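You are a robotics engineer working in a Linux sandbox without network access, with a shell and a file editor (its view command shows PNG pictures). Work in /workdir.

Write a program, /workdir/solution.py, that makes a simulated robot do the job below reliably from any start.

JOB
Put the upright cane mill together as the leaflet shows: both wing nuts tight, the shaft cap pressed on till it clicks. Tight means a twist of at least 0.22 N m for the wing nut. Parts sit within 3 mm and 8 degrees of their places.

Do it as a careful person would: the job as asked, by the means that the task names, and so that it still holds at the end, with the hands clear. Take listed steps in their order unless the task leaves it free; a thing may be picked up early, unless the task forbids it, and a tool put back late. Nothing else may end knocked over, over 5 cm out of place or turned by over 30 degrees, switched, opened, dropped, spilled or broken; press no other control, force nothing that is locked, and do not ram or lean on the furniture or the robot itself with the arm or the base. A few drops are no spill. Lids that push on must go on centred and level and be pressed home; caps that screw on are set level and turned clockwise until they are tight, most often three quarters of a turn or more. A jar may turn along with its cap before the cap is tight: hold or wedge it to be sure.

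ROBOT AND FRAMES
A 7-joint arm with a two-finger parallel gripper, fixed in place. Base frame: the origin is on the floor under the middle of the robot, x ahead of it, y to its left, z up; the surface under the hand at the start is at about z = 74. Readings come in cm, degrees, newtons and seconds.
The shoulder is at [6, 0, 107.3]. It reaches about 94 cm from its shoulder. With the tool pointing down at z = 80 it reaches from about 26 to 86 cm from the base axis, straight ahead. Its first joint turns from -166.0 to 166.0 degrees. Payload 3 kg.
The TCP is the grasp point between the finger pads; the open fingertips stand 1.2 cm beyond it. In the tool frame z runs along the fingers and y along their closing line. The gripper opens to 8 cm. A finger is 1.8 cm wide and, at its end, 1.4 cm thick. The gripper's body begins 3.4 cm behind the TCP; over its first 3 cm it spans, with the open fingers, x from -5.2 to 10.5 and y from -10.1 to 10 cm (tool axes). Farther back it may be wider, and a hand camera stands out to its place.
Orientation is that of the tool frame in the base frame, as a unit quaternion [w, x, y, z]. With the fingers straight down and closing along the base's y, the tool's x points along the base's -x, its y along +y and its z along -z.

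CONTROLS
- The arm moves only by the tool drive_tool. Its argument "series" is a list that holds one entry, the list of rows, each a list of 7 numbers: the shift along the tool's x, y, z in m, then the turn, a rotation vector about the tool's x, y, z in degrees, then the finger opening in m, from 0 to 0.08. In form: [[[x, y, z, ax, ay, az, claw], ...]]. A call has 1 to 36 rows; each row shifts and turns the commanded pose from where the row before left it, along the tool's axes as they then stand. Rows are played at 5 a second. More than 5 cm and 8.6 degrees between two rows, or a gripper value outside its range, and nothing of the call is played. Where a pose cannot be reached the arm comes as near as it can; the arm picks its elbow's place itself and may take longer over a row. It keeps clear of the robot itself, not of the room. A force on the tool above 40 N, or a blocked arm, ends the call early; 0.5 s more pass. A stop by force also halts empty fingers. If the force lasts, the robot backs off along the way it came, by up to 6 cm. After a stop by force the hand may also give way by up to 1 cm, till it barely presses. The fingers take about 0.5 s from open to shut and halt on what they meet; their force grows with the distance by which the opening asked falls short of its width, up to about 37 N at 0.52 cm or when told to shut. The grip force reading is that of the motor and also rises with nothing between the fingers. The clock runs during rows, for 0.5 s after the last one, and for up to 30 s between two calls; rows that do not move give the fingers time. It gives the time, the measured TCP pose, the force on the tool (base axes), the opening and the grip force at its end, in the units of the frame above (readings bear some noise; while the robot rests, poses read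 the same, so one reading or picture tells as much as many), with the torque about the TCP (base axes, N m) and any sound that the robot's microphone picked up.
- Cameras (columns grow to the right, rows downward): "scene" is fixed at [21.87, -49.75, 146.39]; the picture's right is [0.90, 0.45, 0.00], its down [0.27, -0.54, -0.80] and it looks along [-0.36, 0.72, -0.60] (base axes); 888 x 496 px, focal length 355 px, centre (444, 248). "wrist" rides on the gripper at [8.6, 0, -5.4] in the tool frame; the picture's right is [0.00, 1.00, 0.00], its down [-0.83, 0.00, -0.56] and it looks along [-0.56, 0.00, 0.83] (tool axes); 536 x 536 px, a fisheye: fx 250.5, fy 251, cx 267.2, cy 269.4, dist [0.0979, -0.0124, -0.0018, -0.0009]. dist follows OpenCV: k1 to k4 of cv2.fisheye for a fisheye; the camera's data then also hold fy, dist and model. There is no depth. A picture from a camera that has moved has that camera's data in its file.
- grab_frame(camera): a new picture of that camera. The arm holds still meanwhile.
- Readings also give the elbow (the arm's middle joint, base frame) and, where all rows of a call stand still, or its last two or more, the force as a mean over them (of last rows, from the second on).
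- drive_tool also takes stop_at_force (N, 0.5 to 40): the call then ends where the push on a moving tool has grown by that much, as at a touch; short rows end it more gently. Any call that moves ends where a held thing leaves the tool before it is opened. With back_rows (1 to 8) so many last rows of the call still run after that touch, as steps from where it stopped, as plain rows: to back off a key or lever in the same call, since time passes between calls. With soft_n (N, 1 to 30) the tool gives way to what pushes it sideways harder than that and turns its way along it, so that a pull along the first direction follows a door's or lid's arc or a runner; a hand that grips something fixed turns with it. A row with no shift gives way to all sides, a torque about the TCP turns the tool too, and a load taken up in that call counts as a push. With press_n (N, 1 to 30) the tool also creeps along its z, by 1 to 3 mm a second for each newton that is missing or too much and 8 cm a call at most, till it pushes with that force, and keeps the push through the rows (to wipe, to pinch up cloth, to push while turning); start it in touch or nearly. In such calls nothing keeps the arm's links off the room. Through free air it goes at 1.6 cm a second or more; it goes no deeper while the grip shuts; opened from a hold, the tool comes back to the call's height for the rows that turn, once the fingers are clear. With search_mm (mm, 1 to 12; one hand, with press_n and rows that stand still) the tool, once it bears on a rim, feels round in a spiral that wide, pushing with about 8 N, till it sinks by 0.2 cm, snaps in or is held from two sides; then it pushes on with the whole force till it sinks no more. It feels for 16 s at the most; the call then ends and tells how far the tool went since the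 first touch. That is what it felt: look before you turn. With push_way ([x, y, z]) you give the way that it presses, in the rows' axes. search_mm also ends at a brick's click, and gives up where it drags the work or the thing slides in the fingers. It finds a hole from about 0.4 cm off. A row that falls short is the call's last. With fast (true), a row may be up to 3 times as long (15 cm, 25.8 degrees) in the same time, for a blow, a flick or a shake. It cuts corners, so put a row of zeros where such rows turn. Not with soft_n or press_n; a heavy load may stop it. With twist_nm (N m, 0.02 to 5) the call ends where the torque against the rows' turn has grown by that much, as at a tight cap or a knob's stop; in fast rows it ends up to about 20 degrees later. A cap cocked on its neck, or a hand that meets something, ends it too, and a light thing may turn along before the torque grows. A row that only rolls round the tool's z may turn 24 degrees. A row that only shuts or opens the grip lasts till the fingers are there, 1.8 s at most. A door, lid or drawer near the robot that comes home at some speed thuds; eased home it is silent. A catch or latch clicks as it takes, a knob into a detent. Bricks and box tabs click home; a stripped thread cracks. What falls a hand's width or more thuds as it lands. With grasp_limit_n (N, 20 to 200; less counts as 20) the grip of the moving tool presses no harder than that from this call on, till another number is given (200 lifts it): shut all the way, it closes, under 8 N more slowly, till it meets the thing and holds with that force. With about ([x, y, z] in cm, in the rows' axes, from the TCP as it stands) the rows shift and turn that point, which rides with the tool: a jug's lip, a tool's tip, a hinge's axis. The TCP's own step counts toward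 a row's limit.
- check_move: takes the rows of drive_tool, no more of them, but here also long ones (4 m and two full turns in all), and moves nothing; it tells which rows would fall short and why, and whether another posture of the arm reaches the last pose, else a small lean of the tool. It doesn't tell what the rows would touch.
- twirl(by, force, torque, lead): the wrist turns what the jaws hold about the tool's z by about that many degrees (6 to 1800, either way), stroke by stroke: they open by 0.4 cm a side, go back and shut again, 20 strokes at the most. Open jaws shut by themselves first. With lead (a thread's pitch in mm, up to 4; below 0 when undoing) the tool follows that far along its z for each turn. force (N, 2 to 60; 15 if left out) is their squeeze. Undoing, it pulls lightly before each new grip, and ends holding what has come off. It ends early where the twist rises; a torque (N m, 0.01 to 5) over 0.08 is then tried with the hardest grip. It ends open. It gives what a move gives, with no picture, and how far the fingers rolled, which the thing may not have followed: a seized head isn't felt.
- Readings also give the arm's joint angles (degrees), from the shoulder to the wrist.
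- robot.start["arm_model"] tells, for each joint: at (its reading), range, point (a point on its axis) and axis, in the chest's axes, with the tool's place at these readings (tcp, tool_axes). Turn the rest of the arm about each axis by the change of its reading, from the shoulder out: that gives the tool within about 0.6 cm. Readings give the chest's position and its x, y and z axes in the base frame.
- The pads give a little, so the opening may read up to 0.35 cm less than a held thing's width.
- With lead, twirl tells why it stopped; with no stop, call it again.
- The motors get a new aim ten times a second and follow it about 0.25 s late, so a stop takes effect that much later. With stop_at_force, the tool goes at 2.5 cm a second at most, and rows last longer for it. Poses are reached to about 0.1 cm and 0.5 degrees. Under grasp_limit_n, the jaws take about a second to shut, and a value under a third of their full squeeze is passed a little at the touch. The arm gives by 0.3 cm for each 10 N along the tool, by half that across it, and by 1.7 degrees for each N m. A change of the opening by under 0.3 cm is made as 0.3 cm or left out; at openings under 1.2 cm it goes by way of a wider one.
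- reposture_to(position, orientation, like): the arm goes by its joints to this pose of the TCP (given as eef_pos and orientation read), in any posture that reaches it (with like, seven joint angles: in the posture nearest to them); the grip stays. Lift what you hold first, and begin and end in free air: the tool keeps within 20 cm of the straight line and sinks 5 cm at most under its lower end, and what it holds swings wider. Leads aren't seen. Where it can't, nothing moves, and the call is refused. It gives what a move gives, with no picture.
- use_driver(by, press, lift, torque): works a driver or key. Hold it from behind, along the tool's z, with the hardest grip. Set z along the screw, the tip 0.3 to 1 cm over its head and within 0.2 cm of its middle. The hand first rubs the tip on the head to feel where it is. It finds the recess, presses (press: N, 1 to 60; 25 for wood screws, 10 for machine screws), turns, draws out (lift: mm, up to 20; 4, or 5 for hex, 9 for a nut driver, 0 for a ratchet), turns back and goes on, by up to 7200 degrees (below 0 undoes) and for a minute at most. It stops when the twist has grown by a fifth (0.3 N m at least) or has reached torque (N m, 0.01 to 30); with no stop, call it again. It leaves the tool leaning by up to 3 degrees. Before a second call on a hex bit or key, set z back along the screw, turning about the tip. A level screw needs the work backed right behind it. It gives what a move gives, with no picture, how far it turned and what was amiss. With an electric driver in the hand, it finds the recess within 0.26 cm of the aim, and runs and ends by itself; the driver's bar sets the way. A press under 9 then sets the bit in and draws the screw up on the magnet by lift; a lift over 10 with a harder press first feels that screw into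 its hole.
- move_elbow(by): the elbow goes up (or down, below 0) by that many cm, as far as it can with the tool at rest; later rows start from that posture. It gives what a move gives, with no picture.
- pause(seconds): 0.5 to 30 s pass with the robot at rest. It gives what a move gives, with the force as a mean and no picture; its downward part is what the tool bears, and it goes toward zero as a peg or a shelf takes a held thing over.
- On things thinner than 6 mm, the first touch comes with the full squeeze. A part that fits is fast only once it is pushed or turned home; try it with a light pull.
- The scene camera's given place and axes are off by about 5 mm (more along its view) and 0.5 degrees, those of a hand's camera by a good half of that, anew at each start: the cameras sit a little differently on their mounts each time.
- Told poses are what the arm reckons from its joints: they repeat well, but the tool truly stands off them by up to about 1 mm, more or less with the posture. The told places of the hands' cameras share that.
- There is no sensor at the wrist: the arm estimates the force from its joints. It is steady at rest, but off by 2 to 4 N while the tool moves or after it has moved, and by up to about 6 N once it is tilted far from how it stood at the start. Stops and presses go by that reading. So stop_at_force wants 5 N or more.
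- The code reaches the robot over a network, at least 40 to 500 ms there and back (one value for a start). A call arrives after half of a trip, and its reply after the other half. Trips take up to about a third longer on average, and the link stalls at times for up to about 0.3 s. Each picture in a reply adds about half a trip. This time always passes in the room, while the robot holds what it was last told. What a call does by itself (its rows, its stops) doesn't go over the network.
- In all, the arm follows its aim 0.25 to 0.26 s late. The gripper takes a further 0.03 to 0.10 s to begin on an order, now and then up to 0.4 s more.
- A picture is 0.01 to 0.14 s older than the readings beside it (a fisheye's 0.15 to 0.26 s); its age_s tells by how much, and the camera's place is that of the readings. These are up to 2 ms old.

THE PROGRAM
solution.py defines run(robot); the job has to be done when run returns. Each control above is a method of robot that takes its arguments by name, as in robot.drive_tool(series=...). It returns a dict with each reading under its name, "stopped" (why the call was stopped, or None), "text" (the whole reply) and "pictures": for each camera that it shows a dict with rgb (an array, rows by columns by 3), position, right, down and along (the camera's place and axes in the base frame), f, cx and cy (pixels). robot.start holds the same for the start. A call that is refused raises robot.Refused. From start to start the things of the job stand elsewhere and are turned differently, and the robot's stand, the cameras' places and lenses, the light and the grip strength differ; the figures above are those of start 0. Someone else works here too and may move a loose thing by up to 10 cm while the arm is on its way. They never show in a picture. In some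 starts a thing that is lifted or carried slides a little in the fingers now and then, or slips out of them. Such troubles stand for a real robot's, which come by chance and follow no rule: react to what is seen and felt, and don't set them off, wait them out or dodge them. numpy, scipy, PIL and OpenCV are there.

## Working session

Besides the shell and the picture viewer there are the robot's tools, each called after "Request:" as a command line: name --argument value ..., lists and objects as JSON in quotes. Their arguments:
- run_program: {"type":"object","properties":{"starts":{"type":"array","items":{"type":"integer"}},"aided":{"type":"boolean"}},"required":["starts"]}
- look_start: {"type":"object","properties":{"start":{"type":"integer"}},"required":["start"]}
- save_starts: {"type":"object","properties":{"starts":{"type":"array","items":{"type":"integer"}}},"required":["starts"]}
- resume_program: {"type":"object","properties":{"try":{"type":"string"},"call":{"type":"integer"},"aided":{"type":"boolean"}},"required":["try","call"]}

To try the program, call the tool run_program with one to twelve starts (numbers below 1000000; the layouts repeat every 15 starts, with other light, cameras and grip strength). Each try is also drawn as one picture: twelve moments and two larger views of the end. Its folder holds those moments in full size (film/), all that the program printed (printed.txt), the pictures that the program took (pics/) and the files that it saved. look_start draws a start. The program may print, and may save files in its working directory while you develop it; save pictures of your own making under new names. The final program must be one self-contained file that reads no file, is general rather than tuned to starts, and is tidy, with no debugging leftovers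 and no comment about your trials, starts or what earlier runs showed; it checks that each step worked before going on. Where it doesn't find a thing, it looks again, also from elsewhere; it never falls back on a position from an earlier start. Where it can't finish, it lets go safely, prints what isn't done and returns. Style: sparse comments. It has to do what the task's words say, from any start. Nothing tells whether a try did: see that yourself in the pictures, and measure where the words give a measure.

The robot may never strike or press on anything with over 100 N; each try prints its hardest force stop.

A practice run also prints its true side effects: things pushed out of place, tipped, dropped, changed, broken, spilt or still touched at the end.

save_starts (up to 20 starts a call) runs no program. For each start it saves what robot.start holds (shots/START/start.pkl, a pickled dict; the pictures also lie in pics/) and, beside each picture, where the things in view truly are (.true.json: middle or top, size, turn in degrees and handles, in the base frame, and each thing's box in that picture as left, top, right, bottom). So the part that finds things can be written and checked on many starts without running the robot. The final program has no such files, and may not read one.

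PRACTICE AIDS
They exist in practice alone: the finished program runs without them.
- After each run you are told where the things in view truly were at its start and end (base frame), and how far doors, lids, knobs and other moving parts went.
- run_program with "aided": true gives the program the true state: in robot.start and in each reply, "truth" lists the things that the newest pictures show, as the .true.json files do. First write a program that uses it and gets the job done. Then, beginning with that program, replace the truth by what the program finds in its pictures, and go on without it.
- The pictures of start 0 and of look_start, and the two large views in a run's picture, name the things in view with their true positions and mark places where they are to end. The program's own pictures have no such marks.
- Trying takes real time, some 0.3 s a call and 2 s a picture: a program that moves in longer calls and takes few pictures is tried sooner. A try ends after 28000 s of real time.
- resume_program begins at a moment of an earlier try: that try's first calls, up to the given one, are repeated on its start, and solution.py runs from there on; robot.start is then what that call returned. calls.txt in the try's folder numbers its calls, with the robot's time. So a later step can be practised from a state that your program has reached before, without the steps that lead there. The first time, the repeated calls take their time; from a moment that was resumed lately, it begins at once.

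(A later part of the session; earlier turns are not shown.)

Request:
run_program --starts '[60,62,64,67,68,70,73,74]'

```text
start 60: the program ran to its end; ended at 1222 s after 600 calls; force stops 0; side effects: none; picture: runs/031_start60/film.png
truly, at the start (base frame, cm): bronze bush middle [50.0, 19.4, 75.1], turned 155.0 degrees; bronze bush middle [54.4, 37.8, 75.1], turned -163.0 degrees; bronze bush middle [47.4, 36.8, 75.1], turned 148.0 degrees; bronze bush middle [63.4, 36.5, 75.1], turned -157.0 degrees; bronze bush middle [39.3, 23.9, 75.1], turned 60.0 degrees; bronze bush middle [61.7, 48.5, 75.1], turned -165.0 degrees; short roller middle [8.0, 56.7, 80.5], turned -68.0 degrees; black gear middle [79.6, 32.8, 75.1], turned 66.0 degrees; long drive roller middle [6.5, 85.0, 82.6], turned -46.0 degrees; black gear middle [53.7, 26.0, 75.1], turned -114.0 degrees; short roller middle [31.1, 82.5, 80.5], turned -112.0 degrees; black gear middle [69.0, 23.0, 75.1], turned 20.0 degrees; green bridge plate middle [35.0, 37.8, 74.7], turned -46.0 degrees; red crank middle [10.2, 66.2, 81.4], turned -45.0 degrees; wing nut middle [46.5, 64.8, 74.7], turned -139.0 degrees; wing nut middle [58.9, 18.0, 74.7], turned -138.0 degrees
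truly, at the end (base frame, cm): bronze bush middle [44.5, 50.1, 89.9], turned 110.0 degrees; bronze bush middle [37.3, 57.3, 89.9], turned -133.0 degrees; bronze bush middle [41.0, 53.7, 89.9], turned 10.0 degrees; short roller middle [37.3, 57.4, 84.9], turned -101.0 degrees; black gear middle [44.6, 50.1, 87.5], turned -160.0 degrees; long drive roller middle [41.0, 53.8, 87.0], turned 75.0 degrees; black gear middle [37.3, 57.4, 87.5], turned -160.0 degrees; short roller middle [44.6, 50.1, 84.9], turned -40.0 degrees; black gear middle [41.0, 53.7, 87.5], turned 135.0 degrees; green bridge plate middle [40.9, 53.7, 89.5], turned -45.0 degrees; red crank middle [46.3, 48.4, 95.6], turned -45.0 degrees; wing nut middle [49.2, 45.6, 91.4], turned 140.0 degrees; wing nut middle [32.9, 61.9, 91.4], turned 91.0 degrees; black shaft cap middle [41.0, 53.8, 95.5], turned -136.0 degrees; leaflet middle [63.6, 74.3, 87.3], turned -42.0 degrees; roller block middle [14.9, 70.0, 76.8], turned -45.0 degrees
ok | seated 17 troubles 0 pics 106 cpu 128 MB 355

start 62: the program ran to its end; ended at 1136 s after 656 calls; force stops 0; side effects: none; picture: runs/031_start62/film.png
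truly, at the start (base frame, cm): bronze bush middle [52.2, -52.3, 75.1], turned -150.0 degrees; bronze bush middle [55.0, -24.3, 75.1], turned 143.0 degrees; bronze bush middle [38.9, -74.4, 75.1], turned 35.0 degrees; bronze bush middle [34.7, -49.0, 75.1], turned 22.0 degrees; bronze bush middle [15.1, -55.7, 75.1], turned -94.0 degrees; bronze bush middle [23.2, -52.4, 75.1], turned 0.0 degrees; short roller middle [86.2, -27.0, 80.5], turned 59.0 degrees; black gear middle [40.5, -42.3, 75.1], turned 115.0 degrees; long drive roller middle [80.0, -32.8, 76.4], turned 16.0 degrees; black gear middle [69.0, -40.6, 75.1], turned -59.0 degrees; short roller middle [63.8, -0.5, 80.5], turned -127.0 degrees; black gear middle [35.8, -61.9, 75.1], turned 144.0 degrees; green bridge plate middle [40.3, -27.2, 74.7], turned -130.0 degrees; red crank middle [74.7, -2.6, 81.4], turned -136.0 degrees; wing nut middle [53.6, -59.1, 74.7], turned -137.0 degrees; wing nut middle [50.5, -70.1, 74.7], turned -138.0 degrees
truly, at the end (base frame, cm): bronze bush middle [57.2, -37.5, 89.9], turned 151.0 degrees; bronze bush middle [64.5, -30.3, 89.9], turned 0.0 degrees; bronze bush middle [60.8, -33.9, 89.9], turned 136.0 degrees; short roller middle [57.1, -37.5, 84.9], turned -10.0 degrees; black gear middle [60.8, -33.9, 87.5], turned -136.0 degrees; long drive roller middle [60.8, -33.9, 87.0], turned -75.0 degrees; black gear middle [57.1, -37.5, 87.5], turned 109.0 degrees; short roller middle [64.5, -30.3, 84.9], turned 169.0 degrees; black gear middle [64.5, -30.3, 87.5], turned 109.0 degrees; green bridge plate middle [60.9, -33.9, 89.5], turned 45.0 degrees; red crank middle [55.5, -39.2, 95.6], turned -135.0 degrees; wing nut middle [52.7, -42.1, 91.4], turned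 31.0 degrees; wing nut middle [68.9, -25.8, 91.4], turned -69.0 degrees; black shaft cap middle [60.8, -33.9, 95.5], turned 103.0 degrees; leaflet middle [77.1, -58.8, 87.3], turned -140.0 degrees; roller block middle [78.5, -7.3, 76.8], turned -136.0 degrees
ok | seated 17 troubles 1 pics 109 cpu 141 MB 350

start 64: the program ran to its end; ended at 1076 s after 583 calls; force stops 0; side effects: none; picture: runs/031_start64/film.png
truly, at the start (base frame, cm): bronze bush middle [65.2, 3.0, 75.1], turned -153.0 degrees; bronze bush middle [54.2, 18.1, 75.1], turned 114.0 degrees; bronze bush middle [56.6, 28.2, 75.1], turned 100.0 degrees; bronze bush middle [41.4, 26.4, 75.1], turned -58.0 degrees; bronze bush middle [69.5, 10.0, 75.1], turned -84.0 degrees; bronze bush middle [61.0, 9.7, 75.1], turned 24.0 degrees; short roller middle [15.3, 83.8, 80.5], turned -156.0 degrees; black gear middle [42.9, 15.1, 75.1], turned 128.0 degrees; long drive roller middle [58.9, 48.4, 82.6], turned 111.0 degrees; black gear middle [79.0, 16.3, 75.1], turned -113.0 degrees; short roller middle [32.9, 80.5, 80.5], turned 114.0 degrees; black gear middle [64.5, 20.5, 75.1], turned -7.0 degrees; green bridge plate middle [26.0, 31.9, 74.7], turned -40.0 degrees; red crank middle [6.1, 55.6, 81.4], turned -40.0 degrees; wing nut middle [75.4, 23.2, 74.7], turned -2.0 degrees; wing nut middle [33.6, 38.4, 74.7], turned 108.0 degrees
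truly, at the end (base frame, cm): bronze bush middle [37.4, 50.3, 89.9], turned -96.0 degrees; bronze bush middle [44.7, 43.1, 89.9], turned -134.0 degrees; bronze bush middle [41.1, 46.7, 89.9], turned -51.0 degrees; short roller middle [37.4, 50.3, 84.9], turned 140.0 degrees; black gear middle [44.7, 43.0, 87.5], turned 19.0 degrees; long drive roller middle [41.1, 46.7, 87.0], turned 14.0 degrees; black gear middle [37.4, 50.3, 87.5], turned 19.0 degrees; short roller middle [44.7, 43.0, 84.9], turned -162.0 degrees; black gear middle [41.1, 46.7, 87.5], turned -45.0 degrees; green bridge plate middle [41.1, 46.6, 89.5], turned -45.0 degrees; red crank middle [46.4, 41.3, 95.6], turned -46.0 degrees; wing nut middle [32.9, 54.8, 91.4], turned 4.0 degrees; wing nut middle [49.1, 38.5, 91.4], turned -139.0 degrees; black shaft cap middle [41.1, 46.7, 95.5], turned -112.0 degrees; leaflet middle [67.0, 66.1, 87.3], turned -45.0 degrees; roller block middle [10.3, 59.8, 76.8], turned -40.0 degrees
ok | seated 17 troubles 2 pics 105 cpu 124 MB 352

start 67: the program ran to its end; ended at 1120 s after 612 calls; force stops 0; side effects: none; picture: runs/031_start67/film.png
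truly, at the start (base frame, cm): bronze bush middle [37.7, -12.4, 75.1], turned 85.0 degrees; bronze bush middle [55.0, -35.2, 75.1], turned -15.0 degrees; bronze bush middle [62.3, -27.5, 75.1], turned 110.0 degrees; bronze bush middle [45.7, 0.3, 75.1], turned -78.0 degrees; bronze bush middle [50.7, 10.0, 75.1], turned 8.0 degrees; bronze bush middle [71.8, -30.3, 75.1], turned -9.0 degrees; short roller middle [47.3, 18.6, 80.5], turned -17.0 degrees; black gear middle [50.1, -10.4, 75.1], turned -119.0 degrees; long drive roller middle [66.6, 58.4, 82.6], turned -65.0 degrees; black gear middle [69.8, -14.6, 75.1], turned 104.0 degrees; short roller middle [67.9, 50.9, 76.4], turned -89.0 degrees; black gear middle [38.0, -5.2, 75.1], turned -60.0 degrees; green bridge plate middle [37.5, 15.8, 74.7], turned -84.0 degrees; red crank middle [42.1, 47.1, 81.4], turned -89.0 degrees; wing nut middle [34.9, -19.0, 74.7], turned -172.0 degrees; wing nut middle [63.4, -3.3, 74.7], turned 164.0 degrees
truly, at the end (base frame, cm): bronze bush middle [56.9, 8.9, 89.9], turned -10.0 degrees; bronze bush middle [57.0, 19.1, 89.9], turned -35.0 degrees; bronze bush middle [57.0, 13.9, 89.9], turned 111.0 degrees; short roller middle [57.0, 19.1, 84.9], turned -86.0 degrees; black gear middle [57.0, 13.9, 87.5], turned -91.0 degrees; long drive roller middle [57.0, 13.9, 87.0], turned 29.0 degrees; black gear middle [57.0, 19.1, 87.5], turned -26.0 degrees; short roller middle [56.9, 8.9, 84.9], turned 35.0 degrees; black gear middle [56.9, 8.9, 87.5], turned -26.0 degrees; green bridge plate middle [57.0, 14.0, 89.5], turned 90.0 degrees; red crank middle [56.9, 6.4, 95.6], turned -91.0 degrees; wing nut middle [57.0, 25.5, 91.4], turned -150.0 degrees; wing nut middle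 [57.0, 2.5, 91.4], turned -117.0 degrees; black shaft cap middle [57.0, 13.9, 95.5], turned 175.0 degrees; leaflet middle [86.5, 12.2, 87.3], turned -95.0 degrees; roller block middle [48.1, 46.6, 76.8], turned -90.0 degrees
ok | seated 17 troubles 0 pics 114 cpu 203 MB 352

start 68: the program ran to its end; ended at 922 s after 410 calls; force stops 1, the hardest at 40 N; side effects: none; picture: runs/031_start68/film.png
truly, at the start (base frame, cm): bronze bush middle [40.8, 0.5, 75.1], turned 173.0 degrees; bronze bush middle [41.1, -23.4, 75.1], turned -28.0 degrees; bronze bush middle [74.6, -26.3, 75.1], turned 12.0 degrees; bronze bush middle [48.1, -33.1, 75.1], turned 124.0 degrees; bronze bush middle [48.8, -19.1, 75.1], turned -122.0 degrees; bronze bush middle [58.1, -14.8, 75.1], turned 180.0 degrees; short roller middle [76.3, 34.1, 80.5], turned -68.0 degrees; black gear middle [49.0, -11.0, 75.1], turned -146.0 degrees; long drive roller middle [39.6, 19.0, 82.6], turned -111.0 degrees; black gear middle [68.3, -4.9, 75.1], turned -19.0 degrees; short roller middle [72.6, 19.9, 80.5], turned -12.0 degrees; black gear middle [59.1, -6.5, 75.1], turned -126.0 degrees; green bridge plate middle [48.6, 8.9, 74.7], turned 91.0 degrees; red crank middle [45.7, 46.2, 81.4], turned -93.0 degrees; wing nut middle [68.7, 10.0, 74.7], turned 7.0 degrees; wing nut middle [79.2, -11.4, 74.7], turned -87.0 degrees
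truly, at the end (base frame, cm): bronze bush middle [62.0, 8.9, 89.9], turned 63.0 degrees; bronze bush middle [62.0, 13.9, 89.9], turned 153.0 degrees; bronze bush middle [62.0, 19.0, 89.9], turned 15.0 degrees; short roller middle [61.9, 8.9, 84.9], turned 35.0 degrees; black gear middle [62.0, 19.0, 87.5], turned -25.0 degrees; long drive roller middle [62.0, 13.9, 87.0], turned -150.0 degrees; black gear middle [62.0, 8.9, 87.5], turned -26.0 degrees; short roller middle [61.9, 19.0, 84.9], turned 95.0 degrees; black gear middle [62.0, 13.9, 87.5], turned -90.0 degrees; green bridge plate middle [62.0, 13.9, 89.5], turned -90.0 degrees; red crank middle [45.7, 46.2, 81.4], turned -93.0 degrees; wing nut middle [68.7, 10.0, 74.7], turned 7.0 degrees; wing nut middle [79.2, -11.4, 74.7], turned -87.0 degrees; black shaft cap middle [59.8, -28.3, 75.0], turned -85.0 degrees; leaflet middle [95.7, 18.5, 87.3], turned -88.0 degrees; roller block middle [51.6, 45.3, 76.8], turned -93.0 degrees
Trouble('no nut can be reached') | seated 13 troubles 1 pics 119 cpu 192 MB 353

start 70: the program ran to its end; ended at 1475 s after 762 calls; force stops 0; side effects: none; picture: runs/031_start70/film.png
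truly, at the start (base frame, cm): bronze bush middle [51.8, 24.5, 75.1], turned 110.0 degrees; bronze bush middle [47.1, 16.5, 75.1], turned -125.0 degrees; bronze bush middle [60.7, 9.3, 75.1], turned -138.0 degrees; bronze bush middle [51.9, 3.9, 75.1], turned 18.0 degrees; bronze bush middle [60.6, 47.0, 75.1], turned 105.0 degrees; bronze bush middle [60.3, 16.9, 75.1], turned 98.0 degrees; short roller middle [29.6, 72.2, 80.5], turned -81.0 degrees; black gear middle [80.0, 36.6, 75.1], turned 142.0 degrees; long drive roller middle [19.8, 42.0, 82.6], turned -137.0 degrees; black gear middle [57.9, 28.2, 75.1], turned -59.0 degrees; short roller middle [27.3, 77.0, 76.4], turned 125.0 degrees; black gear middle [68.2, 13.3, 75.1], turned -114.0 degrees; green bridge plate middle [33.3, 31.0, 74.7], turned 107.0 degrees; red crank middle [10.1, 56.9, 81.4], turned -53.0 degrees; wing nut middle [86.2, 24.6, 74.7], turned -84.0 degrees; wing nut middle [75.2, 9.9, 74.7], turned -172.0 degrees
truly, at the end (base frame, cm): bronze bush middle [44.5, 43.1, 89.9], turned -90.0 degrees; bronze bush middle [48.1, 39.5, 89.9], turned 47.0 degrees; bronze bush middle [41.0, 46.7, 89.9], turned 150.0 degrees; short roller middle [41.0, 46.8, 84.9], turned -160.0 degrees; black gear middle [48.1, 39.4, 87.5], turned -161.0 degrees; long drive roller middle [44.5, 43.2, 87.0], turned -165.0 degrees; black gear middle [44.5, 43.2, 87.5], turned -46.0 degrees; short roller middle [48.1, 39.4, 84.9], turned -40.0 degrees; black gear middle [41.0, 46.8, 87.5], turned 20.0 degrees; green bridge plate middle [44.5, 43.1, 89.5], turned -45.0 degrees; red crank middle [49.8, 37.9, 95.6], turned -45.0 degrees; wing nut middle [52.7, 35.0, 91.4], turned -153.0 degrees; wing nut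 middle [36.4, 51.3, 91.4], turned 32.0 degrees; black shaft cap middle [44.5, 43.2, 95.5], turned -142.0 degrees; leaflet middle [59.9, 71.1, 87.3], turned -44.0 degrees; roller block middle [15.2, 60.1, 76.8], turned -53.0 degrees
ok | seated 17 troubles 3 pics 155 cpu 305 MB 353

start 73: the program ran to its end; ended at 791 s after 387 calls; force stops 1, the hardest at 40 N; side effects: none; picture: runs/031_start73/film.png
truly, at the start (base frame, cm): bronze bush middle [52.1, -16.2, 75.1], turned -73.0 degrees; bronze bush middle [51.2, -23.6, 75.1], turned -102.0 degrees; bronze bush middle [45.9, -14.5, 75.1], turned 96.0 degrees; bronze bush middle [40.7, -11.4, 75.1], turned 24.0 degrees; bronze bush middle [67.9, -18.8, 75.1], turned -134.0 degrees; bronze bush middle [60.0, -19.1, 75.1], turned 136.0 degrees; short roller middle [69.2, 60.3, 80.5], turned -112.0 degrees; black gear middle [80.2, -19.2, 75.1], turned 131.0 degrees; long drive roller middle [78.1, 15.2, 79.5], turned -112.0 degrees; black gear middle [69.6, -11.9, 75.1], turned -178.0 degrees; short roller middle [69.8, 51.2, 80.5], turned 69.0 degrees; black gear middle [52.0, -1.5, 75.1], turned 47.0 degrees; green bridge plate middle [44.3, 19.3, 74.7], turned -115.0 degrees; red crank middle [47.2, 47.2, 81.4], turned -86.0 degrees; wing nut middle [62.0, -3.5, 74.7], turned -88.0 degrees; wing nut middle [40.8, -24.5, 74.7], turned 82.0 degrees
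truly, at the end (base frame, cm): bronze bush middle [62.0, 13.9, 89.9], turned 118.0 degrees; bronze bush middle [62.0, 13.8, 79.3], turned -31.0 degrees; bronze bush middle [62.0, 24.1, 79.3], turned 66.0 degrees; bronze bush middle [62.0, 19.0, 89.9], turned 42.0 degrees; bronze bush middle [62.0, 24.1, 89.9], turned -91.0 degrees; bronze bush middle [62.0, 18.9, 79.3], turned -150.0 degrees; short roller middle [61.9, 13.8, 84.9], turned -86.0 degrees; black gear middle [62.0, 13.9, 87.5], turned -26.0 degrees; long drive roller middle [61.9, 18.9, 87.0], turned -31.0 degrees; black gear middle [61.9, 24.1, 87.5], turned 154.0 degrees; short roller middle [61.9, 24.1, 84.9], turned -25.0 degrees; black gear middle [61.9, 18.9, 87.5], turned 90.0 degrees; green bridge plate middle [62.0, 19.0, 89.5], turned -90.0 degrees; red crank middle [47.2, 47.2, 81.4], turned -86.0 degrees; wing nut middle [62.0, 7.5, 92.1], turned 135.0 degrees; wing nut middle [40.8, -24.5, 74.7], turned 82.0 degrees
Trouble('a nut could not be put in') | seated 14 troubles 13 pics 104 cpu 137 MB 355

start 74: the program ran to its end; ended at 1287 s after 560 calls; force stops 0; side effects: none; picture: runs/031_start74/film.png
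truly, at the start (base frame, cm): bronze bush middle [57.8, 6.8, 75.1], turned 27.0 degrees; bronze bush middle [48.3, 13.2, 75.1], turned -58.0 degrees; bronze bush middle [58.1, 39.8, 75.1], turned -31.0 degrees; bronze bush middle [60.9, 13.3, 75.1], turned 11.0 degrees; bronze bush middle [37.4, 22.2, 75.1], turned -97.0 degrees; bronze bush middle [76.8, 25.4, 75.1], turned 170.0 degrees; short roller middle [28.1, 41.5, 80.5], turned -17.0 degrees; black gear middle [61.2, 46.7, 75.1], turned -146.0 degrees; long drive roller middle [29.1, 56.7, 82.8], turned 169.0 degrees; black gear middle [59.8, 25.5, 75.1], turned 62.0 degrees; short roller middle [27.6, 81.9, 80.5], turned 123.0 degrees; black gear middle [85.5, 28.6, 75.1], turned -173.0 degrees; green bridge plate middle [9.8, 48.4, 74.7], turned 134.0 degrees; red crank middle [10.2, 59.1, 81.4], turned -45.0 degrees; wing nut middle [49.2, 58.8, 74.7], turned -178.0 degrees; wing nut middle [70.3, 19.9, 74.7], turned 67.0 degrees
truly, at the end (base frame, cm): bronze bush middle [41.1, 46.6, 89.9], turned -178.0 degrees; bronze bush middle [37.4, 50.3, 89.9], turned 30.0 degrees; short roller middle [37.3, 50.3, 84.9], turned 18.0 degrees; black gear middle [44.7, 43.1, 87.5], turned 20.0 degrees; long drive roller middle [41.0, 46.6, 87.0], turned 75.0 degrees; black gear middle [41.0, 46.6, 87.5], turned 135.0 degrees; short roller middle [44.7, 43.1, 84.9], turned -101.0 degrees; black gear middle [37.3, 50.3, 87.5], turned -161.0 degrees; green bridge plate middle [41.1, 46.6, 89.5], turned -45.0 degrees; red crank middle [10.2, 59.1, 81.4], turned -45.0 degrees; wing nut middle [49.2, 58.8, 74.7], turned -178.0 degrees; black shaft cap middle [65.7, 39.4, 75.0], turned -21.0 degrees; roller block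 middle [14.8, 63.0, 76.8], turned -45.0 degrees; leaflet middle [65.7, 67.5, 87.3], turned -41.0 degrees
Trouble('no bush can be reached') | seated 12 troubles 9 pics 166 cpu 321 MB 353
```

View /workdir/runs/031_start60/film.png

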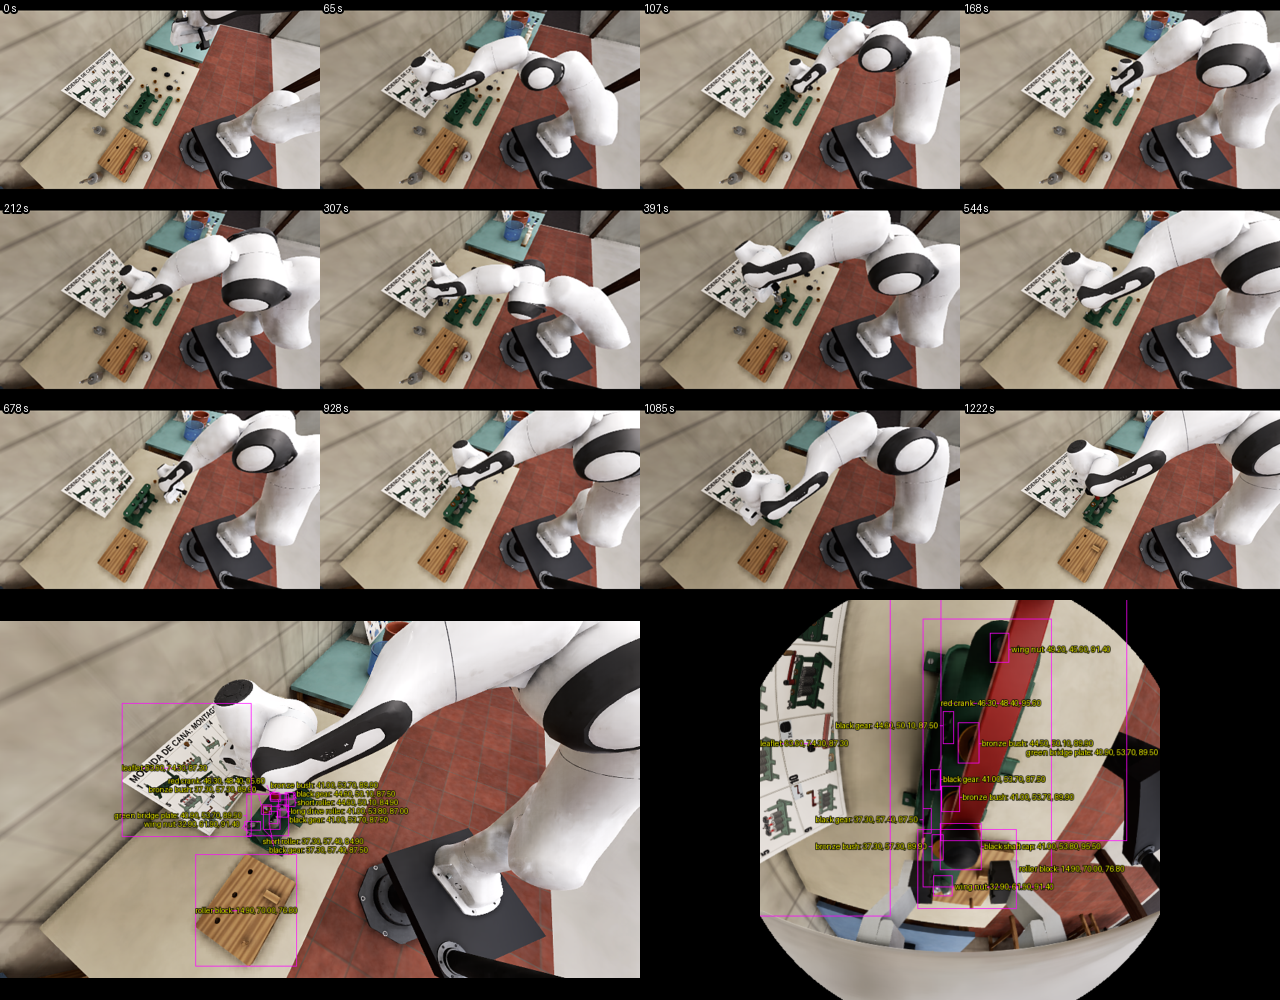

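```bash
cd /workdir; ls runs/031_start60 | grep -v '^v[0-9]'; grep -n -A70 'mount nut' runs/031_start60/log.txt | grep -v travel | cut -c1-170 | tail -105
```

```text
calls.txt
film
film.png
log.txt
pics
printed.txt
solution.py
world.pkl
222: 777 mount nut from [79.3 11.6 74.8]
224- 784   seen nut moved [ 0.   -0.05  0.  ] turn [-0.    0.    0.21] share 0.58 colour 0.98
225- 784   plan cost 0.4 tilt 38>59 [-2. 70.  4. 55. 35. 70. 58.]
226- 787   close [-0.   -0.01  0.  ] [ 0.   -0.   -0.01] 0.56 view 89
227- 792   grip 4.14 for 4.30 off [-0.04 -0.02 -0.03]
229- 802   in hand [ 0.03 -0.02  0.01] [ 0.06 -0.44  0.48] 0.62/0.62 w 4.14 view 90
230- 802   aim frame [ 0.05 -0.05] dz 0.01 share 0.46
231- 808   lowered [0.04 0.06 0.  ] F [ 4.1  0.1 -2.2] stopped in row 1: the force on the tool changed by as much a
232- 811   confirm [-0.03 -0.02  0.  ] -0.0 0.43  view 91
233- 811 tighten nut from [49.1 45.5 92.1]
235- 817   nut [ 0.04 -0.03] -5.5 0.41 j7 -126.7 view 92
236- 824   stroke 166 z 16.94 w 1.63 M [-0.01  0.2   0.17] F [ 2.4  3.7 -0.1] 
237- 834   stroke 179 z 16.88 w 1.52 M [0.08 0.17 0.2 ] F [-2.9  4.3 -0.5] 
238- 847   stroke 179 z 16.82 w 1.55 M [0.15 0.33 0.12] F [2.5 3.2 0. ] 
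239- 856   stroke 180 z 16.76 w 1.55 M [0.07 0.14 0.07] F [ 4.3  5.5 -1. ] 
240- 865   stroke 179 z 16.69 w 1.52 M [0.12 0.15 0.2 ] F [4.6 5.4 0. ] 
241- 876   stroke 181 z 16.63 w 1.52 M [0.1  0.21 0.11] F [ 4.2  4.9 -0.9] 
242- 889   stroke 180 z 16.57 w 1.52 M [-0.01  0.21  0.17] F [ 3.1  4.  -0.3] 
243- 901   stroke 180 z 16.51 w 1.52 M [0.   0.16 0.1 ] F [ 2.1  3.9 -1.2] 
244- 913   stroke 179 z 16.44 w 1.52 M [-0.02  0.09  0.17] F [ 3.   5.5 -0.3] 
245- 926   stroke 180 z 16.38 w 1.55 M [0.21 0.19 0.12] F [2.7 6.4 0.3] 
246- 940   stroke 180 z 16.32 w 1.52 M [ 0.07 -0.02  0.09] F [3.4 6.1 0. ] 
247- 950   stroke 180 z 16.26 w 1.55 M [0.01 0.17 0.15] F [2.3 4.8 0.5] 
248- 960   stroke 85 z 16.19 w 1.59 M [-0.16  0.08  0.89] F [0.2 0.6 2.2] 
249: 963 mount nut from [58.9 17.9 74.7]
251- 968   seen nut moved [0.   0.04 0.  ] turn [ 0.   -0.   -0.72] share 0.50 colour 0.82
252- 968   plan cost 1.3 tilt 38>79 [ 37.  36. -13. 121. -69.  31. -41.]
253- 972   close [0.   0.01 0.  ] [-0.  -0.   0.1] 0.51 view 94
254- 978   grip 4.25 for 4.30 off [-0.06  0.   -0.03]
256- 992   in hand [ 0.09  0.   -0.01] [ 0.08 -1.87 -0.5 ] 0.65/0.65 w 4.25 view 95
257- 992   aim frame [-0.04 -0.02] dz 0.01 share 0.53
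258- 997   lowered [0.06 0.01 0.06] F [3.4 3.2 0.5] 
259-1001   confirm [ 0.03  0.02 -0.  ] 0.2 0.38  view 96
260-1001 tighten nut from [32.8 61.9 92.1]
262-1012   nut [-0.01  0.05] -1.0 0.55 j7 -58.2 view 97
263-1020   stroke 102 z 16.94 w 1.63 M [-0.03  0.38  0.2 ] F [ 3.1 -0.5 -0.1] 
264-1029   stroke 173 z 16.90 w 1.63 M [0.03 0.07 0.04] F [3.4 2.8 0. ] 
265-1042   stroke 179 z 16.84 w 1.66 M [-0.18  0.1   0.14] F [ 3.6  0.1 -0.3] 
266-1050   stroke 180 z 16.78 w 1.63 M [-0.15  0.11  0.23] F [3.2 0.3 0.9] 
267-1059   stroke 181 z 16.72 w 1.66 M [-0.02  0.2   0.27] F [ 3.7  1.6 -0.6] 
268-1069   stroke 179 z 16.65 w 1.66 M [-0.13  0.13  0.18] F [ 3.7 -0.7  0.2] 
269-1081   stroke 179 z 16.59 w 1.66 M [-0.1   0.24  0.18] F [4.6 1.8 0.5] 
270-1090   stroke 180 z 16.53 w 1.63 M [0.02 0.21 0.21] F [3. 0. 0.] 
271-1102   stroke 181 z 16.47 w 1.66 M [-0.09  0.23  0.16] F [ 3.8  0.2 -0.2] 
272-1111   stroke 179 z 16.40 w 1.66 M [-0.03  0.36  0.14] F [3.4 0.1 0.7] 
273-1124   stroke 180 z 16.34 w 1.63 M [0.   0.18 0.11] F [0.1 0.3 0.1] 
274-1134   stroke 180 z 16.28 w 1.66 M [-0.16  0.19  0.2 ] F [ 3.6 -0.1  0. ] 
275-1144   stroke 164 z 16.22 w 1.63 M [0.18 0.25 0.9 ] F [ 1.5 -0.1  0.6] 
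276-1148 mount crank from [ 9.5 66.8 79.5]
278-1153   seen crank moved [-0.04  0.11  0.  ] turn [ 0.    0.   -0.16] share 0.63 colour 0.97
279-1153   plan cost 0.8 tilt 20>20 [ 91.  50.  -1.  82. -14.  63. -36.]
280-1156   close [ 0.01 -0.01  0.  ] [0.   0.   0.08] 0.58 view 99
281-1160   grip 1.7 for 1.75 off [ 0.04  0.01 -0.06]
283-1167   in hand [0.01 0.   0.5 ] [-0.15  1.13 -0.07] 0.46/0.54 w 1.7 view 100
284-1169   in hand [-0.01  0.    0.02] [-0.07 -0.12 -0.01] 0.54/0.55 w 1.7 view 101
285-1169   aim frame [0.02 0.02] dz -0.00 share 0.65
286-1178   lowered [ 0.07 -0.07 -0.16] F [-0.7  2.3 -0.1] 
287-1182   confirm [-0.04 -0.03 -0.  ] 0.1 0.63  view 102
288-1182 mount cap from [66.8  7.7 75. ]
290-1190   seen cap moved [0.07 0.01 0.  ] turn [0. 0. 0.] share 0.52 colour 0.84
291-1190   plan cost 0.1 tilt 0>0 [  7.  41.  -0. 111.  -0.  29. -93.]
292-1193   close [-0.01  0.    0.  ] [0. 0. 0.] 0.50 view 104
293-1200   grip 2.26 for 2.25 off [ 0.06 -0.01  0.02]
295-1209   in hand [ 0.01 -0.    0.01] [ 0.01 -1.93  0.  ] 0.37/0.38 w 2.26 view 105
296-1209   aim long [-0.01  0.05] dz 0.01 share 0.62
297-1216   lowered [0.01 0.01 0.11] F [0.9 1.8 4.1] 
298-1218    !  ['heard: snap'] [40.94 53.84 96.  ] [-0.5 -1.5 16.4] 2.26
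299-1218   pressed 16 z 20.41 F [-0.5 -1.5 16.4] heard: snap
300-1222   confirm [0.03 0.01 0.  ] 0.0 0.50 heard: snap view 106
```

```bash
cd /workdir; echo ==68; grep -n -v 'travel\|stroke' runs/031_start68/log.txt | awk -F: '$1>17' | grep -n 'TROUBLE\|^[0-9]*: *[0-9]* [a-z]\|!' | cut -c1-200 | head -60; tail -30 runs/031_start68/log.txt | cut -c1-200
```

```text
==68
1:32: 169 frame [62.   13.96 76.97] -90 0 1.15
2:33: 169 rack [51.61 45.16 76.6 ] -93 0 1.41
3:34: 169 crank [45.71 47.07 79.5 ] -93 0 1.55
4:35: 169 plate [48.69  8.86 74.68] -89 0 1.37
5:36: 169 gear [59.07 -6.51 75.1 ] 54 0 1.52
6:37: 169 gear [ 48.98 -10.9   75.1 ] 34 0 1.51
7:38: 169 gear [68.3 -4.9 75.1] 161 0 1.50
8:39: 169 bush [ 41.07 -23.42  75.34] 75 0 1.65
9:40: 169 bush [ 58.11 -14.78  75.34] -31 0 1.60
10:41: 169 bush [40.78  0.52 75.34] 167 0 1.59
11:42: 169 bush [ 48.11 -33.04  75.34] 113 0 1.56
12:43: 169 bush [ 48.79 -19.11  75.34] 74 0 1.56
13:44: 169 bush [ 74.56 -26.25  75.34] -42 0 1.44
14:45: 169 cap [ 59.76 -28.29  74.97] 51 0 1.44
15:46: 169 short [72.67 19.81 78.91] 106 0 1.55
16:47: 169 short [76.36 34.02 78.91] 112 0 1.55
17:48: 169 long [39.67 18.98 78.9 ] 128 0 1.39
18:49: 169 nut [86.76 34.71 74.7 ] -168 117 0.97
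19:50: 169 nut [81.77 33.61 74.7 ] -110 117 0.95
20:51: 169 mount bush from [ 74.6 -26.2  75.3]
29:62: 213 mount bush from [ 58.1 -14.8  75.3]
38:73: 249 mount bush from [ 48.1 -33.   75.3]
47:84: 282 fetch short from [72.7 19.8 78.9]
54:93: 318 fetch short from [76.4 34.  78.9]
61:102: 362 drag nut from [81.8 33.6 74.7]
63:105: 380 looking for the nut near [81.8 33.6 74.7]
86:157: 533 TROUBLE a nut is nowhere in sight | None
87:158: 537 mount long from [39.7 19.  78.9]
96:169: 566 mount short from [ 71.4 -20.4  78.9]
105:180: 605 mount short from [ 48.3 -37.2  78.9]
114:191: 646 mount gear from [59.1 -6.5 75.1]
123:202: 684 mount gear from [ 49.  -10.9  75.1]
132:213: 723 mount gear from [68.3 -4.9 75.1]
141:224: 755 mount plate from [48.7  8.9 74.7]
145:229: 780    ! stopped in row 1: the force on the tool passed its limit at 40 N (the readings are from after the stop); the commanded pose is now the measured one [] [48.63  6.64 75.64] [-1.5 -0.5 
150:235: 801 mount bush from [ 41.1 -23.4  75.3]
159:246: 849 mount bush from [ 48.8 -19.1  75.3]
168:257: 887 mount bush from [40.8  0.5 75.3]
179:270:    body(job)
182:273:    job.assemble()
185:276:    self.work_on(seat)
188:279:    raise Trouble(f'no {seat.kind} can be reached')
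 880     travel [ 27.  15.  -9. 117.   3.  48. -43.] for [ 19.  15.  -0. 117.  -0.  48. -41.] off 0.10 0.4 
 880   in hand [-0.03 -0.    0.02] [-0.02 -0.7  -0.  ] 0.54/0.49 w 2.85 view 114
 880   aim plate [-0.01 -0.02] dz -0.03 share 0.59
 884   lowered [ 0.   -0.01 -0.04] F [ 0.4 -1.2 -0.4] 
 887   confirm [ 0.   -0.11 -0.  ] 0.0 0.49  view 115
 887 mount bush from [40.8  0.5 75.3]
 897     travel [  26.    9.  -23.  158.    9.   24. -187.] for [   1.    9.    0.  158.   -0.   23. -181.] off 0.12 0.2 
 897   seen bush moved [-0.09 -0.04  0.  ] turn [0. 0. 0.] share 0.67 colour 0.90
 897   plan cost 1.7 tilt 10>10 [   1.   15.   -0.  157.   -1.   18. -181.]
 902   close [-0.01 -0.    0.  ] [0. 0. 0.] 0.63 view 117
 904   grip 2.86 for 2.96 off [ 0.02 -0.03 -0.03]
 912     travel [ 23.  10. -16. 124.  18.  43. -81.] for [  7.  10.   0. 125.  14.  43. -78.] off 0.09 0.2 
 912   in hand [-0.    0.    0.01] [-0.01 -0.56  0.  ] 0.51/0.50 w 2.86 view 118
 912   aim plate [-0.01 -0.12] dz -0.02 share 0.61
 918   lowered [ 0.06  0.06 -0.04] F [-2.4  4.6  0.8] 
 922   confirm [ 0.01 -0.02 -0.  ] 0.0 0.52  view 119
 922 Traceback (most recent call last):
  File "solution.py", line 2407, in run
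    body(job)
    ~~~~^^^^^
  File "solution.py", line 2400, in body
    job.assemble()
    ~~~~~~~~~~~~^^
  File "solution.py", line 2349, in assemble
    self.work_on(seat)
    ~~~~~~~~~~~~^^^^^^
  File "solution.py", line 2337, in work_on
    raise Trouble(f'no {seat.kind} can be reached')
<run_path>.Trouble: no nut can be reached
```

```bash
cd /workdir; echo ==73; grep -n -A28 'mount nut' runs/031_start73/log.txt | cut -c1-220; tail -14 runs/031_start73/log.txt | cut -c1-200
```

```text
==73
241: 740 mount nut from [ 57.5 -30.8  74.8]
242- 746     travel [-49.  61.  28.  70. -24.  93.   8.] for [-30.  57.  -0.  71.  -2.  90.  -3.] off 0.27 0.4 
243- 746   seen nut moved [ 0.06 -0.05  0.  ] turn [ 0.   -0.    0.98] share 0.52 colour 0.97
244- 746   plan cost 0.4 tilt 38>59 [-30.  61.  -0.  69.  -3.  88.  -4.]
245- 749   close [-0.    0.01  0.  ] [-0.  -0.  -0.1] 0.50 view 102
246- 752   grip 4.19 for 4.30 off [ 0.03 -0.02 -0.02]
247- 760     travel [-73.  53.  78. 150.  10. -31. -68.] for [   5.    6.    0.  138.  129.   30. -147.] off 0.18 0.3 
248- 760   in hand [-0.01 -0.02  0.02] [ 0.07 -0.36  1.11] 0.60/0.62 w 4.18 view 103
249- 760   aim frame [-0.02 -0.03] dz 0.00 share 0.42
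250- 764   lowered [0.   0.04 0.03] F [-0.3  3.8  3.1] 
251- 767   confirm [ 0.03  0.04 -0.  ] 0.3 0.58  view 104
252- 767 tighten nut from [62.   7.5 92.1]
253- 767 TROUBLE no free way for the hand | None
254- 769 tighten nut from [62.   7.5 92.1]
255- 769 TROUBLE no free way for the hand | None
256- 772 tighten nut from [62.   7.5 92.1]
257- 772 TROUBLE no free way for the hand | None
258- 774 tighten nut from [62.   7.5 92.1]
259- 774 TROUBLE no free way for the hand | None
260- 776 tighten nut from [62.   7.5 92.1]
261- 776 TROUBLE no free way for the hand | None
262- 778 tighten nut from [62.   7.5 92.1]
263- 778 TROUBLE no free way for the hand | None
264- 780 tighten nut from [62.   7.5 92.1]
265- 780 TROUBLE no free way for the hand | None
266- 782 tighten nut from [62.   7.5 92.1]
267- 782 TROUBLE no free way for the hand | None
268- 784 tighten nut from [62.   7.5 92.1]
269- 784 TROUBLE no free way for the hand | None
 787 TROUBLE no free way for the hand | None
 789 tighten nut from [62.   7.5 92.1]
 789 TROUBLE no free way for the hand | None
 791 Traceback (most recent call last):
  File "solution.py", line 2407, in run
    body(job)
    ~~~~^^^^^
  File "solution.py", line 2400, in body
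    job.assemble()
    ~~~~~~~~~~~~^^
  File "solution.py", line 2346, in assemble
    raise Trouble(f'a {seat.kind} could not be put in')
<run_path>.Trouble: a nut could not be put in
```

```bash
cd /workdir; head -31 runs/031_start68/log.txt | cut -c1-140; sed -n 102,157p runs/031_start68/log.txt | grep -v travel | cut -c1-170; sed -n 224,231p runs/031_start68/log.txt | cut -c1-250; grep -n '!' runs/031_start73/log.txt | cut -c1-250
```

```text
   3     travel [-18.  -9. -15. 127.  -3.  62.   2.] for [-34.  -8.  -0. 127.   0.  62.   0.] off 0.02 0.2 
   6     travel [-12.  24.  -8.  84.   3.  72.  -2.] for [-19.  23.   0.  85.  -0.  72.   0.] off 0.07 0.4 
  10     travel [ -3.  -9.  -0. 127.   0.  61.   0.] for [ -4.  -8.  -0. 127.   0.  62.   0.] off 0.06 0.5 
  13     travel [ 6. 24.  7. 84. -3. 72.  2.] for [11. 23.  0. 85. -0. 72.  0.] off 0.06 0.4 
  16     travel [ 13.  -9.  13. 127.   2.  61.  -2.] for [ 26.  -8.  -0. 127.   0.  62.   0.] off 0.06 0.3 
  20     travel [26. 25. 20. 84. -9. 73.  5.] for [41. 23.  0. 85. -0. 72.  0.] off 0.10 0.4 
  23     travel [ 29. -10.  26. 128.   5.  61.  -4.] for [ 56.  -8.  -0. 127.   0.  62.   0.] off 0.20 0.5 
  42     travel [  8.  46.   6.  81.   1.  39. -19.] for [ 12.  46.   0.  81.   7.  39. -23.] off 0.11 0.3 
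  46     travel [ 32.  60. -14.  56.  -0.  56.  55.] for [ 24.  59.  -0.  56. -14.  57.  61.] off 0.09 0.2 
  49     travel [ 28.  54. -14.  67.   0.  50.  50.] for [ 19.  53.  -0.  67. -14.  51.  57.] off 0.05 0.3 
  53     travel [  0.  45.   8.  82.   2.  39. -26.] for [  6.  45.   0.  83.   9.  39. -30.] off 0.09 0.3 
  58     travel [17. 34.  0. 97. -0. 48. 17.] for [17. 35. -0. 96. -0. 49. 17.] off 0.15 0.4 
  63     travel [ -1.  33.  14. 101. -10.  48. -73.] for [ 11.  32.  -0. 101.  -0.  47. -79.] off 0.13 0.2 
  66     travel [ -7.   6.  16. 142.  -4.  32. -78.] for [ 10.   6.  -0. 142.  -0.  32. -80.] off 0.10 0.3 
  73     travel [ -1.   3.  19. 146.  -2.  31.  80.] for [ 18.   3.  -0. 146.  -0.  31.  78.] off 0.09 0.3 
  78     travel [ -1.  31.   9. 103.  -6.  46. 100.] for [  7.  31.  -0. 103.  -0.  46.  97.] off 0.12 0.5 
  86     travel [-26.  37.  37. 102. -29.  50. -65.] for [  7.  31.  -0. 103.  -0.  46. -83.] off 0.15 0.5 
  90     travel [-22.  15.  44. 135. -17.  36. -25.] for [ 23.  10.  -0. 136.  -0.  34. -37.] off 0.11 0.5 
  95     travel [ -39.   22.   61.  134.  -31.   39. -135.] for [  23.   10.   -0.  136.   -0.   34. -157.] off 0.15 0.2 
 102     travel [-22.  34.  36. 106. -26.  48. -64.] for [ 10.  29.  -0. 107.  -0.  45. -80.] off 0.07 0.2 
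 110     travel [  3.  29.   7. 107.  -5.  45. 103.] for [ 10.  29.  -0. 107.  -0.  45. 100.] off 0.09 0.2 
 114     travel [  0.  58.   9.  58. -20.  53.  45.] for [  6.  58.  -0.  58. -11.  52.  41.] off 0.12 0.2 
 118     travel [-22.  62.  29.  57. -20.  53. -30.] for [ -7.  59.   0.  57.  11.  52. -42.] off 0.06 0.1 
 124     travel [  4.  60.  31.  57. -28.  69. -29.] for [ 20.  57.   0.  57.  -0.  66. -40.] off 0.16 0.2 
 129     travel [ 20.  62.  18.  40. -16.  79.  61.] for [27. 61.  0. 40. -0. 79. 57.] off 0.04 0.4 
 134     travel [ 24.  54.  15.  57. -28.  66.  73.] for [ 33.  53.  -0.  57. -15.  63.  68.] off 0.07 0.3 
 139     travel [-12.  55.  38.  76. -26.  48. -34.] for [ 15.  48.   0.  77.  14.  46. -54.] off 0.14 0.3 
 147     travel [ -62.   17.   78.  145.  -30.   35. -109.] for [  19.    3.   -0.  146.   -0.   31. -131.] off 0.10 0.3 
 155     travel [ -46.   22.   70.  139.  -34.   38. -158.] for [  27.    7.   -0.  141.   -0.   32. -183.] off 0.06 0.3 
 162     travel [-29.  26.  44. 120. -26.  44. -88.] for [  14.   19.   -0.  122.   -0.   40. -106.] off 0.06 0.3 
 169     travel [ -8.  20.  22. 121. -12.  41.  52.] for [ 14.  19.  -0. 122.  -0.  40.  44.] off 0.07 0.4 
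 362 drag nut from [81.8 33.6 74.7]
 380   seen nut moved [ 0.14 -0.27  0.  ] turn [ 0.   -0.   -9.57] share 0.02 colour 0.00
 380 looking for the nut near [81.8 33.6 74.7]
 389   16.0 (array([89.4, 33.4, 75.2]), 0, '1.01 0.32')
 397   close (array([89.3, 37.6, 74.7]), 117, '0.92 0.15')
 397   16.0 (array([87. , 19.5, 74.7]), 117, '0.90 0.24')
 406   close (array([87. , 19.2, 74.7]), 117, '0.84 0.21')
 406   16.0 (array([89.2, 35.6, 74.7]), 117, '0.87 0.21')
 414   close (array([90.1, 35.9, 74.8]), 97, '0.87 0.20')
 414   16.0 (array([95.2, 24. , 74.7]), 117, '0.82 0.04')
 423   close (array([95.8, 19.7, 74.7]), 117, '0.95 0.10')
 423   32.0 (array([69.8, 10.5, 74.7]), 117, '0.99 0.22')
 423   32.0 (array([90.8, 20. , 74.7]), 117, '0.91 0.10')
 423   32.0 (array([95.5, 24.2, 74.7]), 117, '0.84 0.04')
 437   close (array([96.4, 24.6, 74.7]), 117, '0.87 0.06')
 437   32.0 (array([88.9, 33.6, 74.7]), 117, '0.85 0.17')
 448   close (array([88.9, 33.9, 74.7]), 117, '0.83 0.16')
 474   200.0 (array([42.4, 18.9, 74.7]), 117, '0.84 0.16')
 493   close (array([42.2, 18. , 74.7]), 117, '0.89 0.15')
 493   200.0 (array([94. , 22.2, 74.7]), 117, '0.85 0.03')
 509   close (array([93.6, 20.9, 75.2]), 0, '0.84 0.09')
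 509   200.0 (array([97.6,  5.9, 74.7]), 117, '0.92 0.23')
 521   close (array([98.9,  6.4, 74.7]), 117, '0.93 0.16')
 521   200.0 (array([98.5,  5.3, 74.7]), 117, '0.89 0.15')
 533   close (array([99. ,  3.1, 74.7]), 117, '0.93 0.17')
 533 TROUBLE a nut is nowhere in sight | None
 755 mount plate from [48.7  8.9 74.7]
 768     travel [ 16.   8. -10. 148.  46.  30.  55.] for [  7.   8.   0. 148.  44.  29.  56.] off 0.07 0.4 
 768   seen plate moved [-0.03 -0.05  0.  ] turn [ 0.    0.   -0.07] share 0.68 colour 0.89
 768   plan cost 3.7 tilt 20>20 [ -2.  25.  11. 143.  56.  19.  42.]
 775   close [0.   0.03 0.  ] [0.   0.   0.03] 0.59 view 105
 780    ! stopped in row 1: the force on the tool passed its limit at 40 N (the readings are from after the stop); the commanded pose is now the measured one [] [48.63  6.64 75.64] [-1.5 -0.5 -2. ] 4.6
 780   grip 4.6 for 4.64 off [0.07 0.06 0.09]
 791     travel [ 28.  16.  -7. 110. -19.  64. -59.] for [ 21.  15.  -0. 110. -20.  64. -58.] off 0.16 0.2 
95: 317    ! stopped in row 28: the force on the tool passed its limit at 40 N (the readings are from after the stop); the commanded pose is now the measured one [] [76.06 14.64 82.64] [0.6 1.  0.2] 7.48
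166: 521    ! stopped in row 4: the held thing left the tool; the commanded pose is now the measured one [] [ 69.61 -12.01  86.44] [-1.1 -0.5 -1.7] 0.0
```

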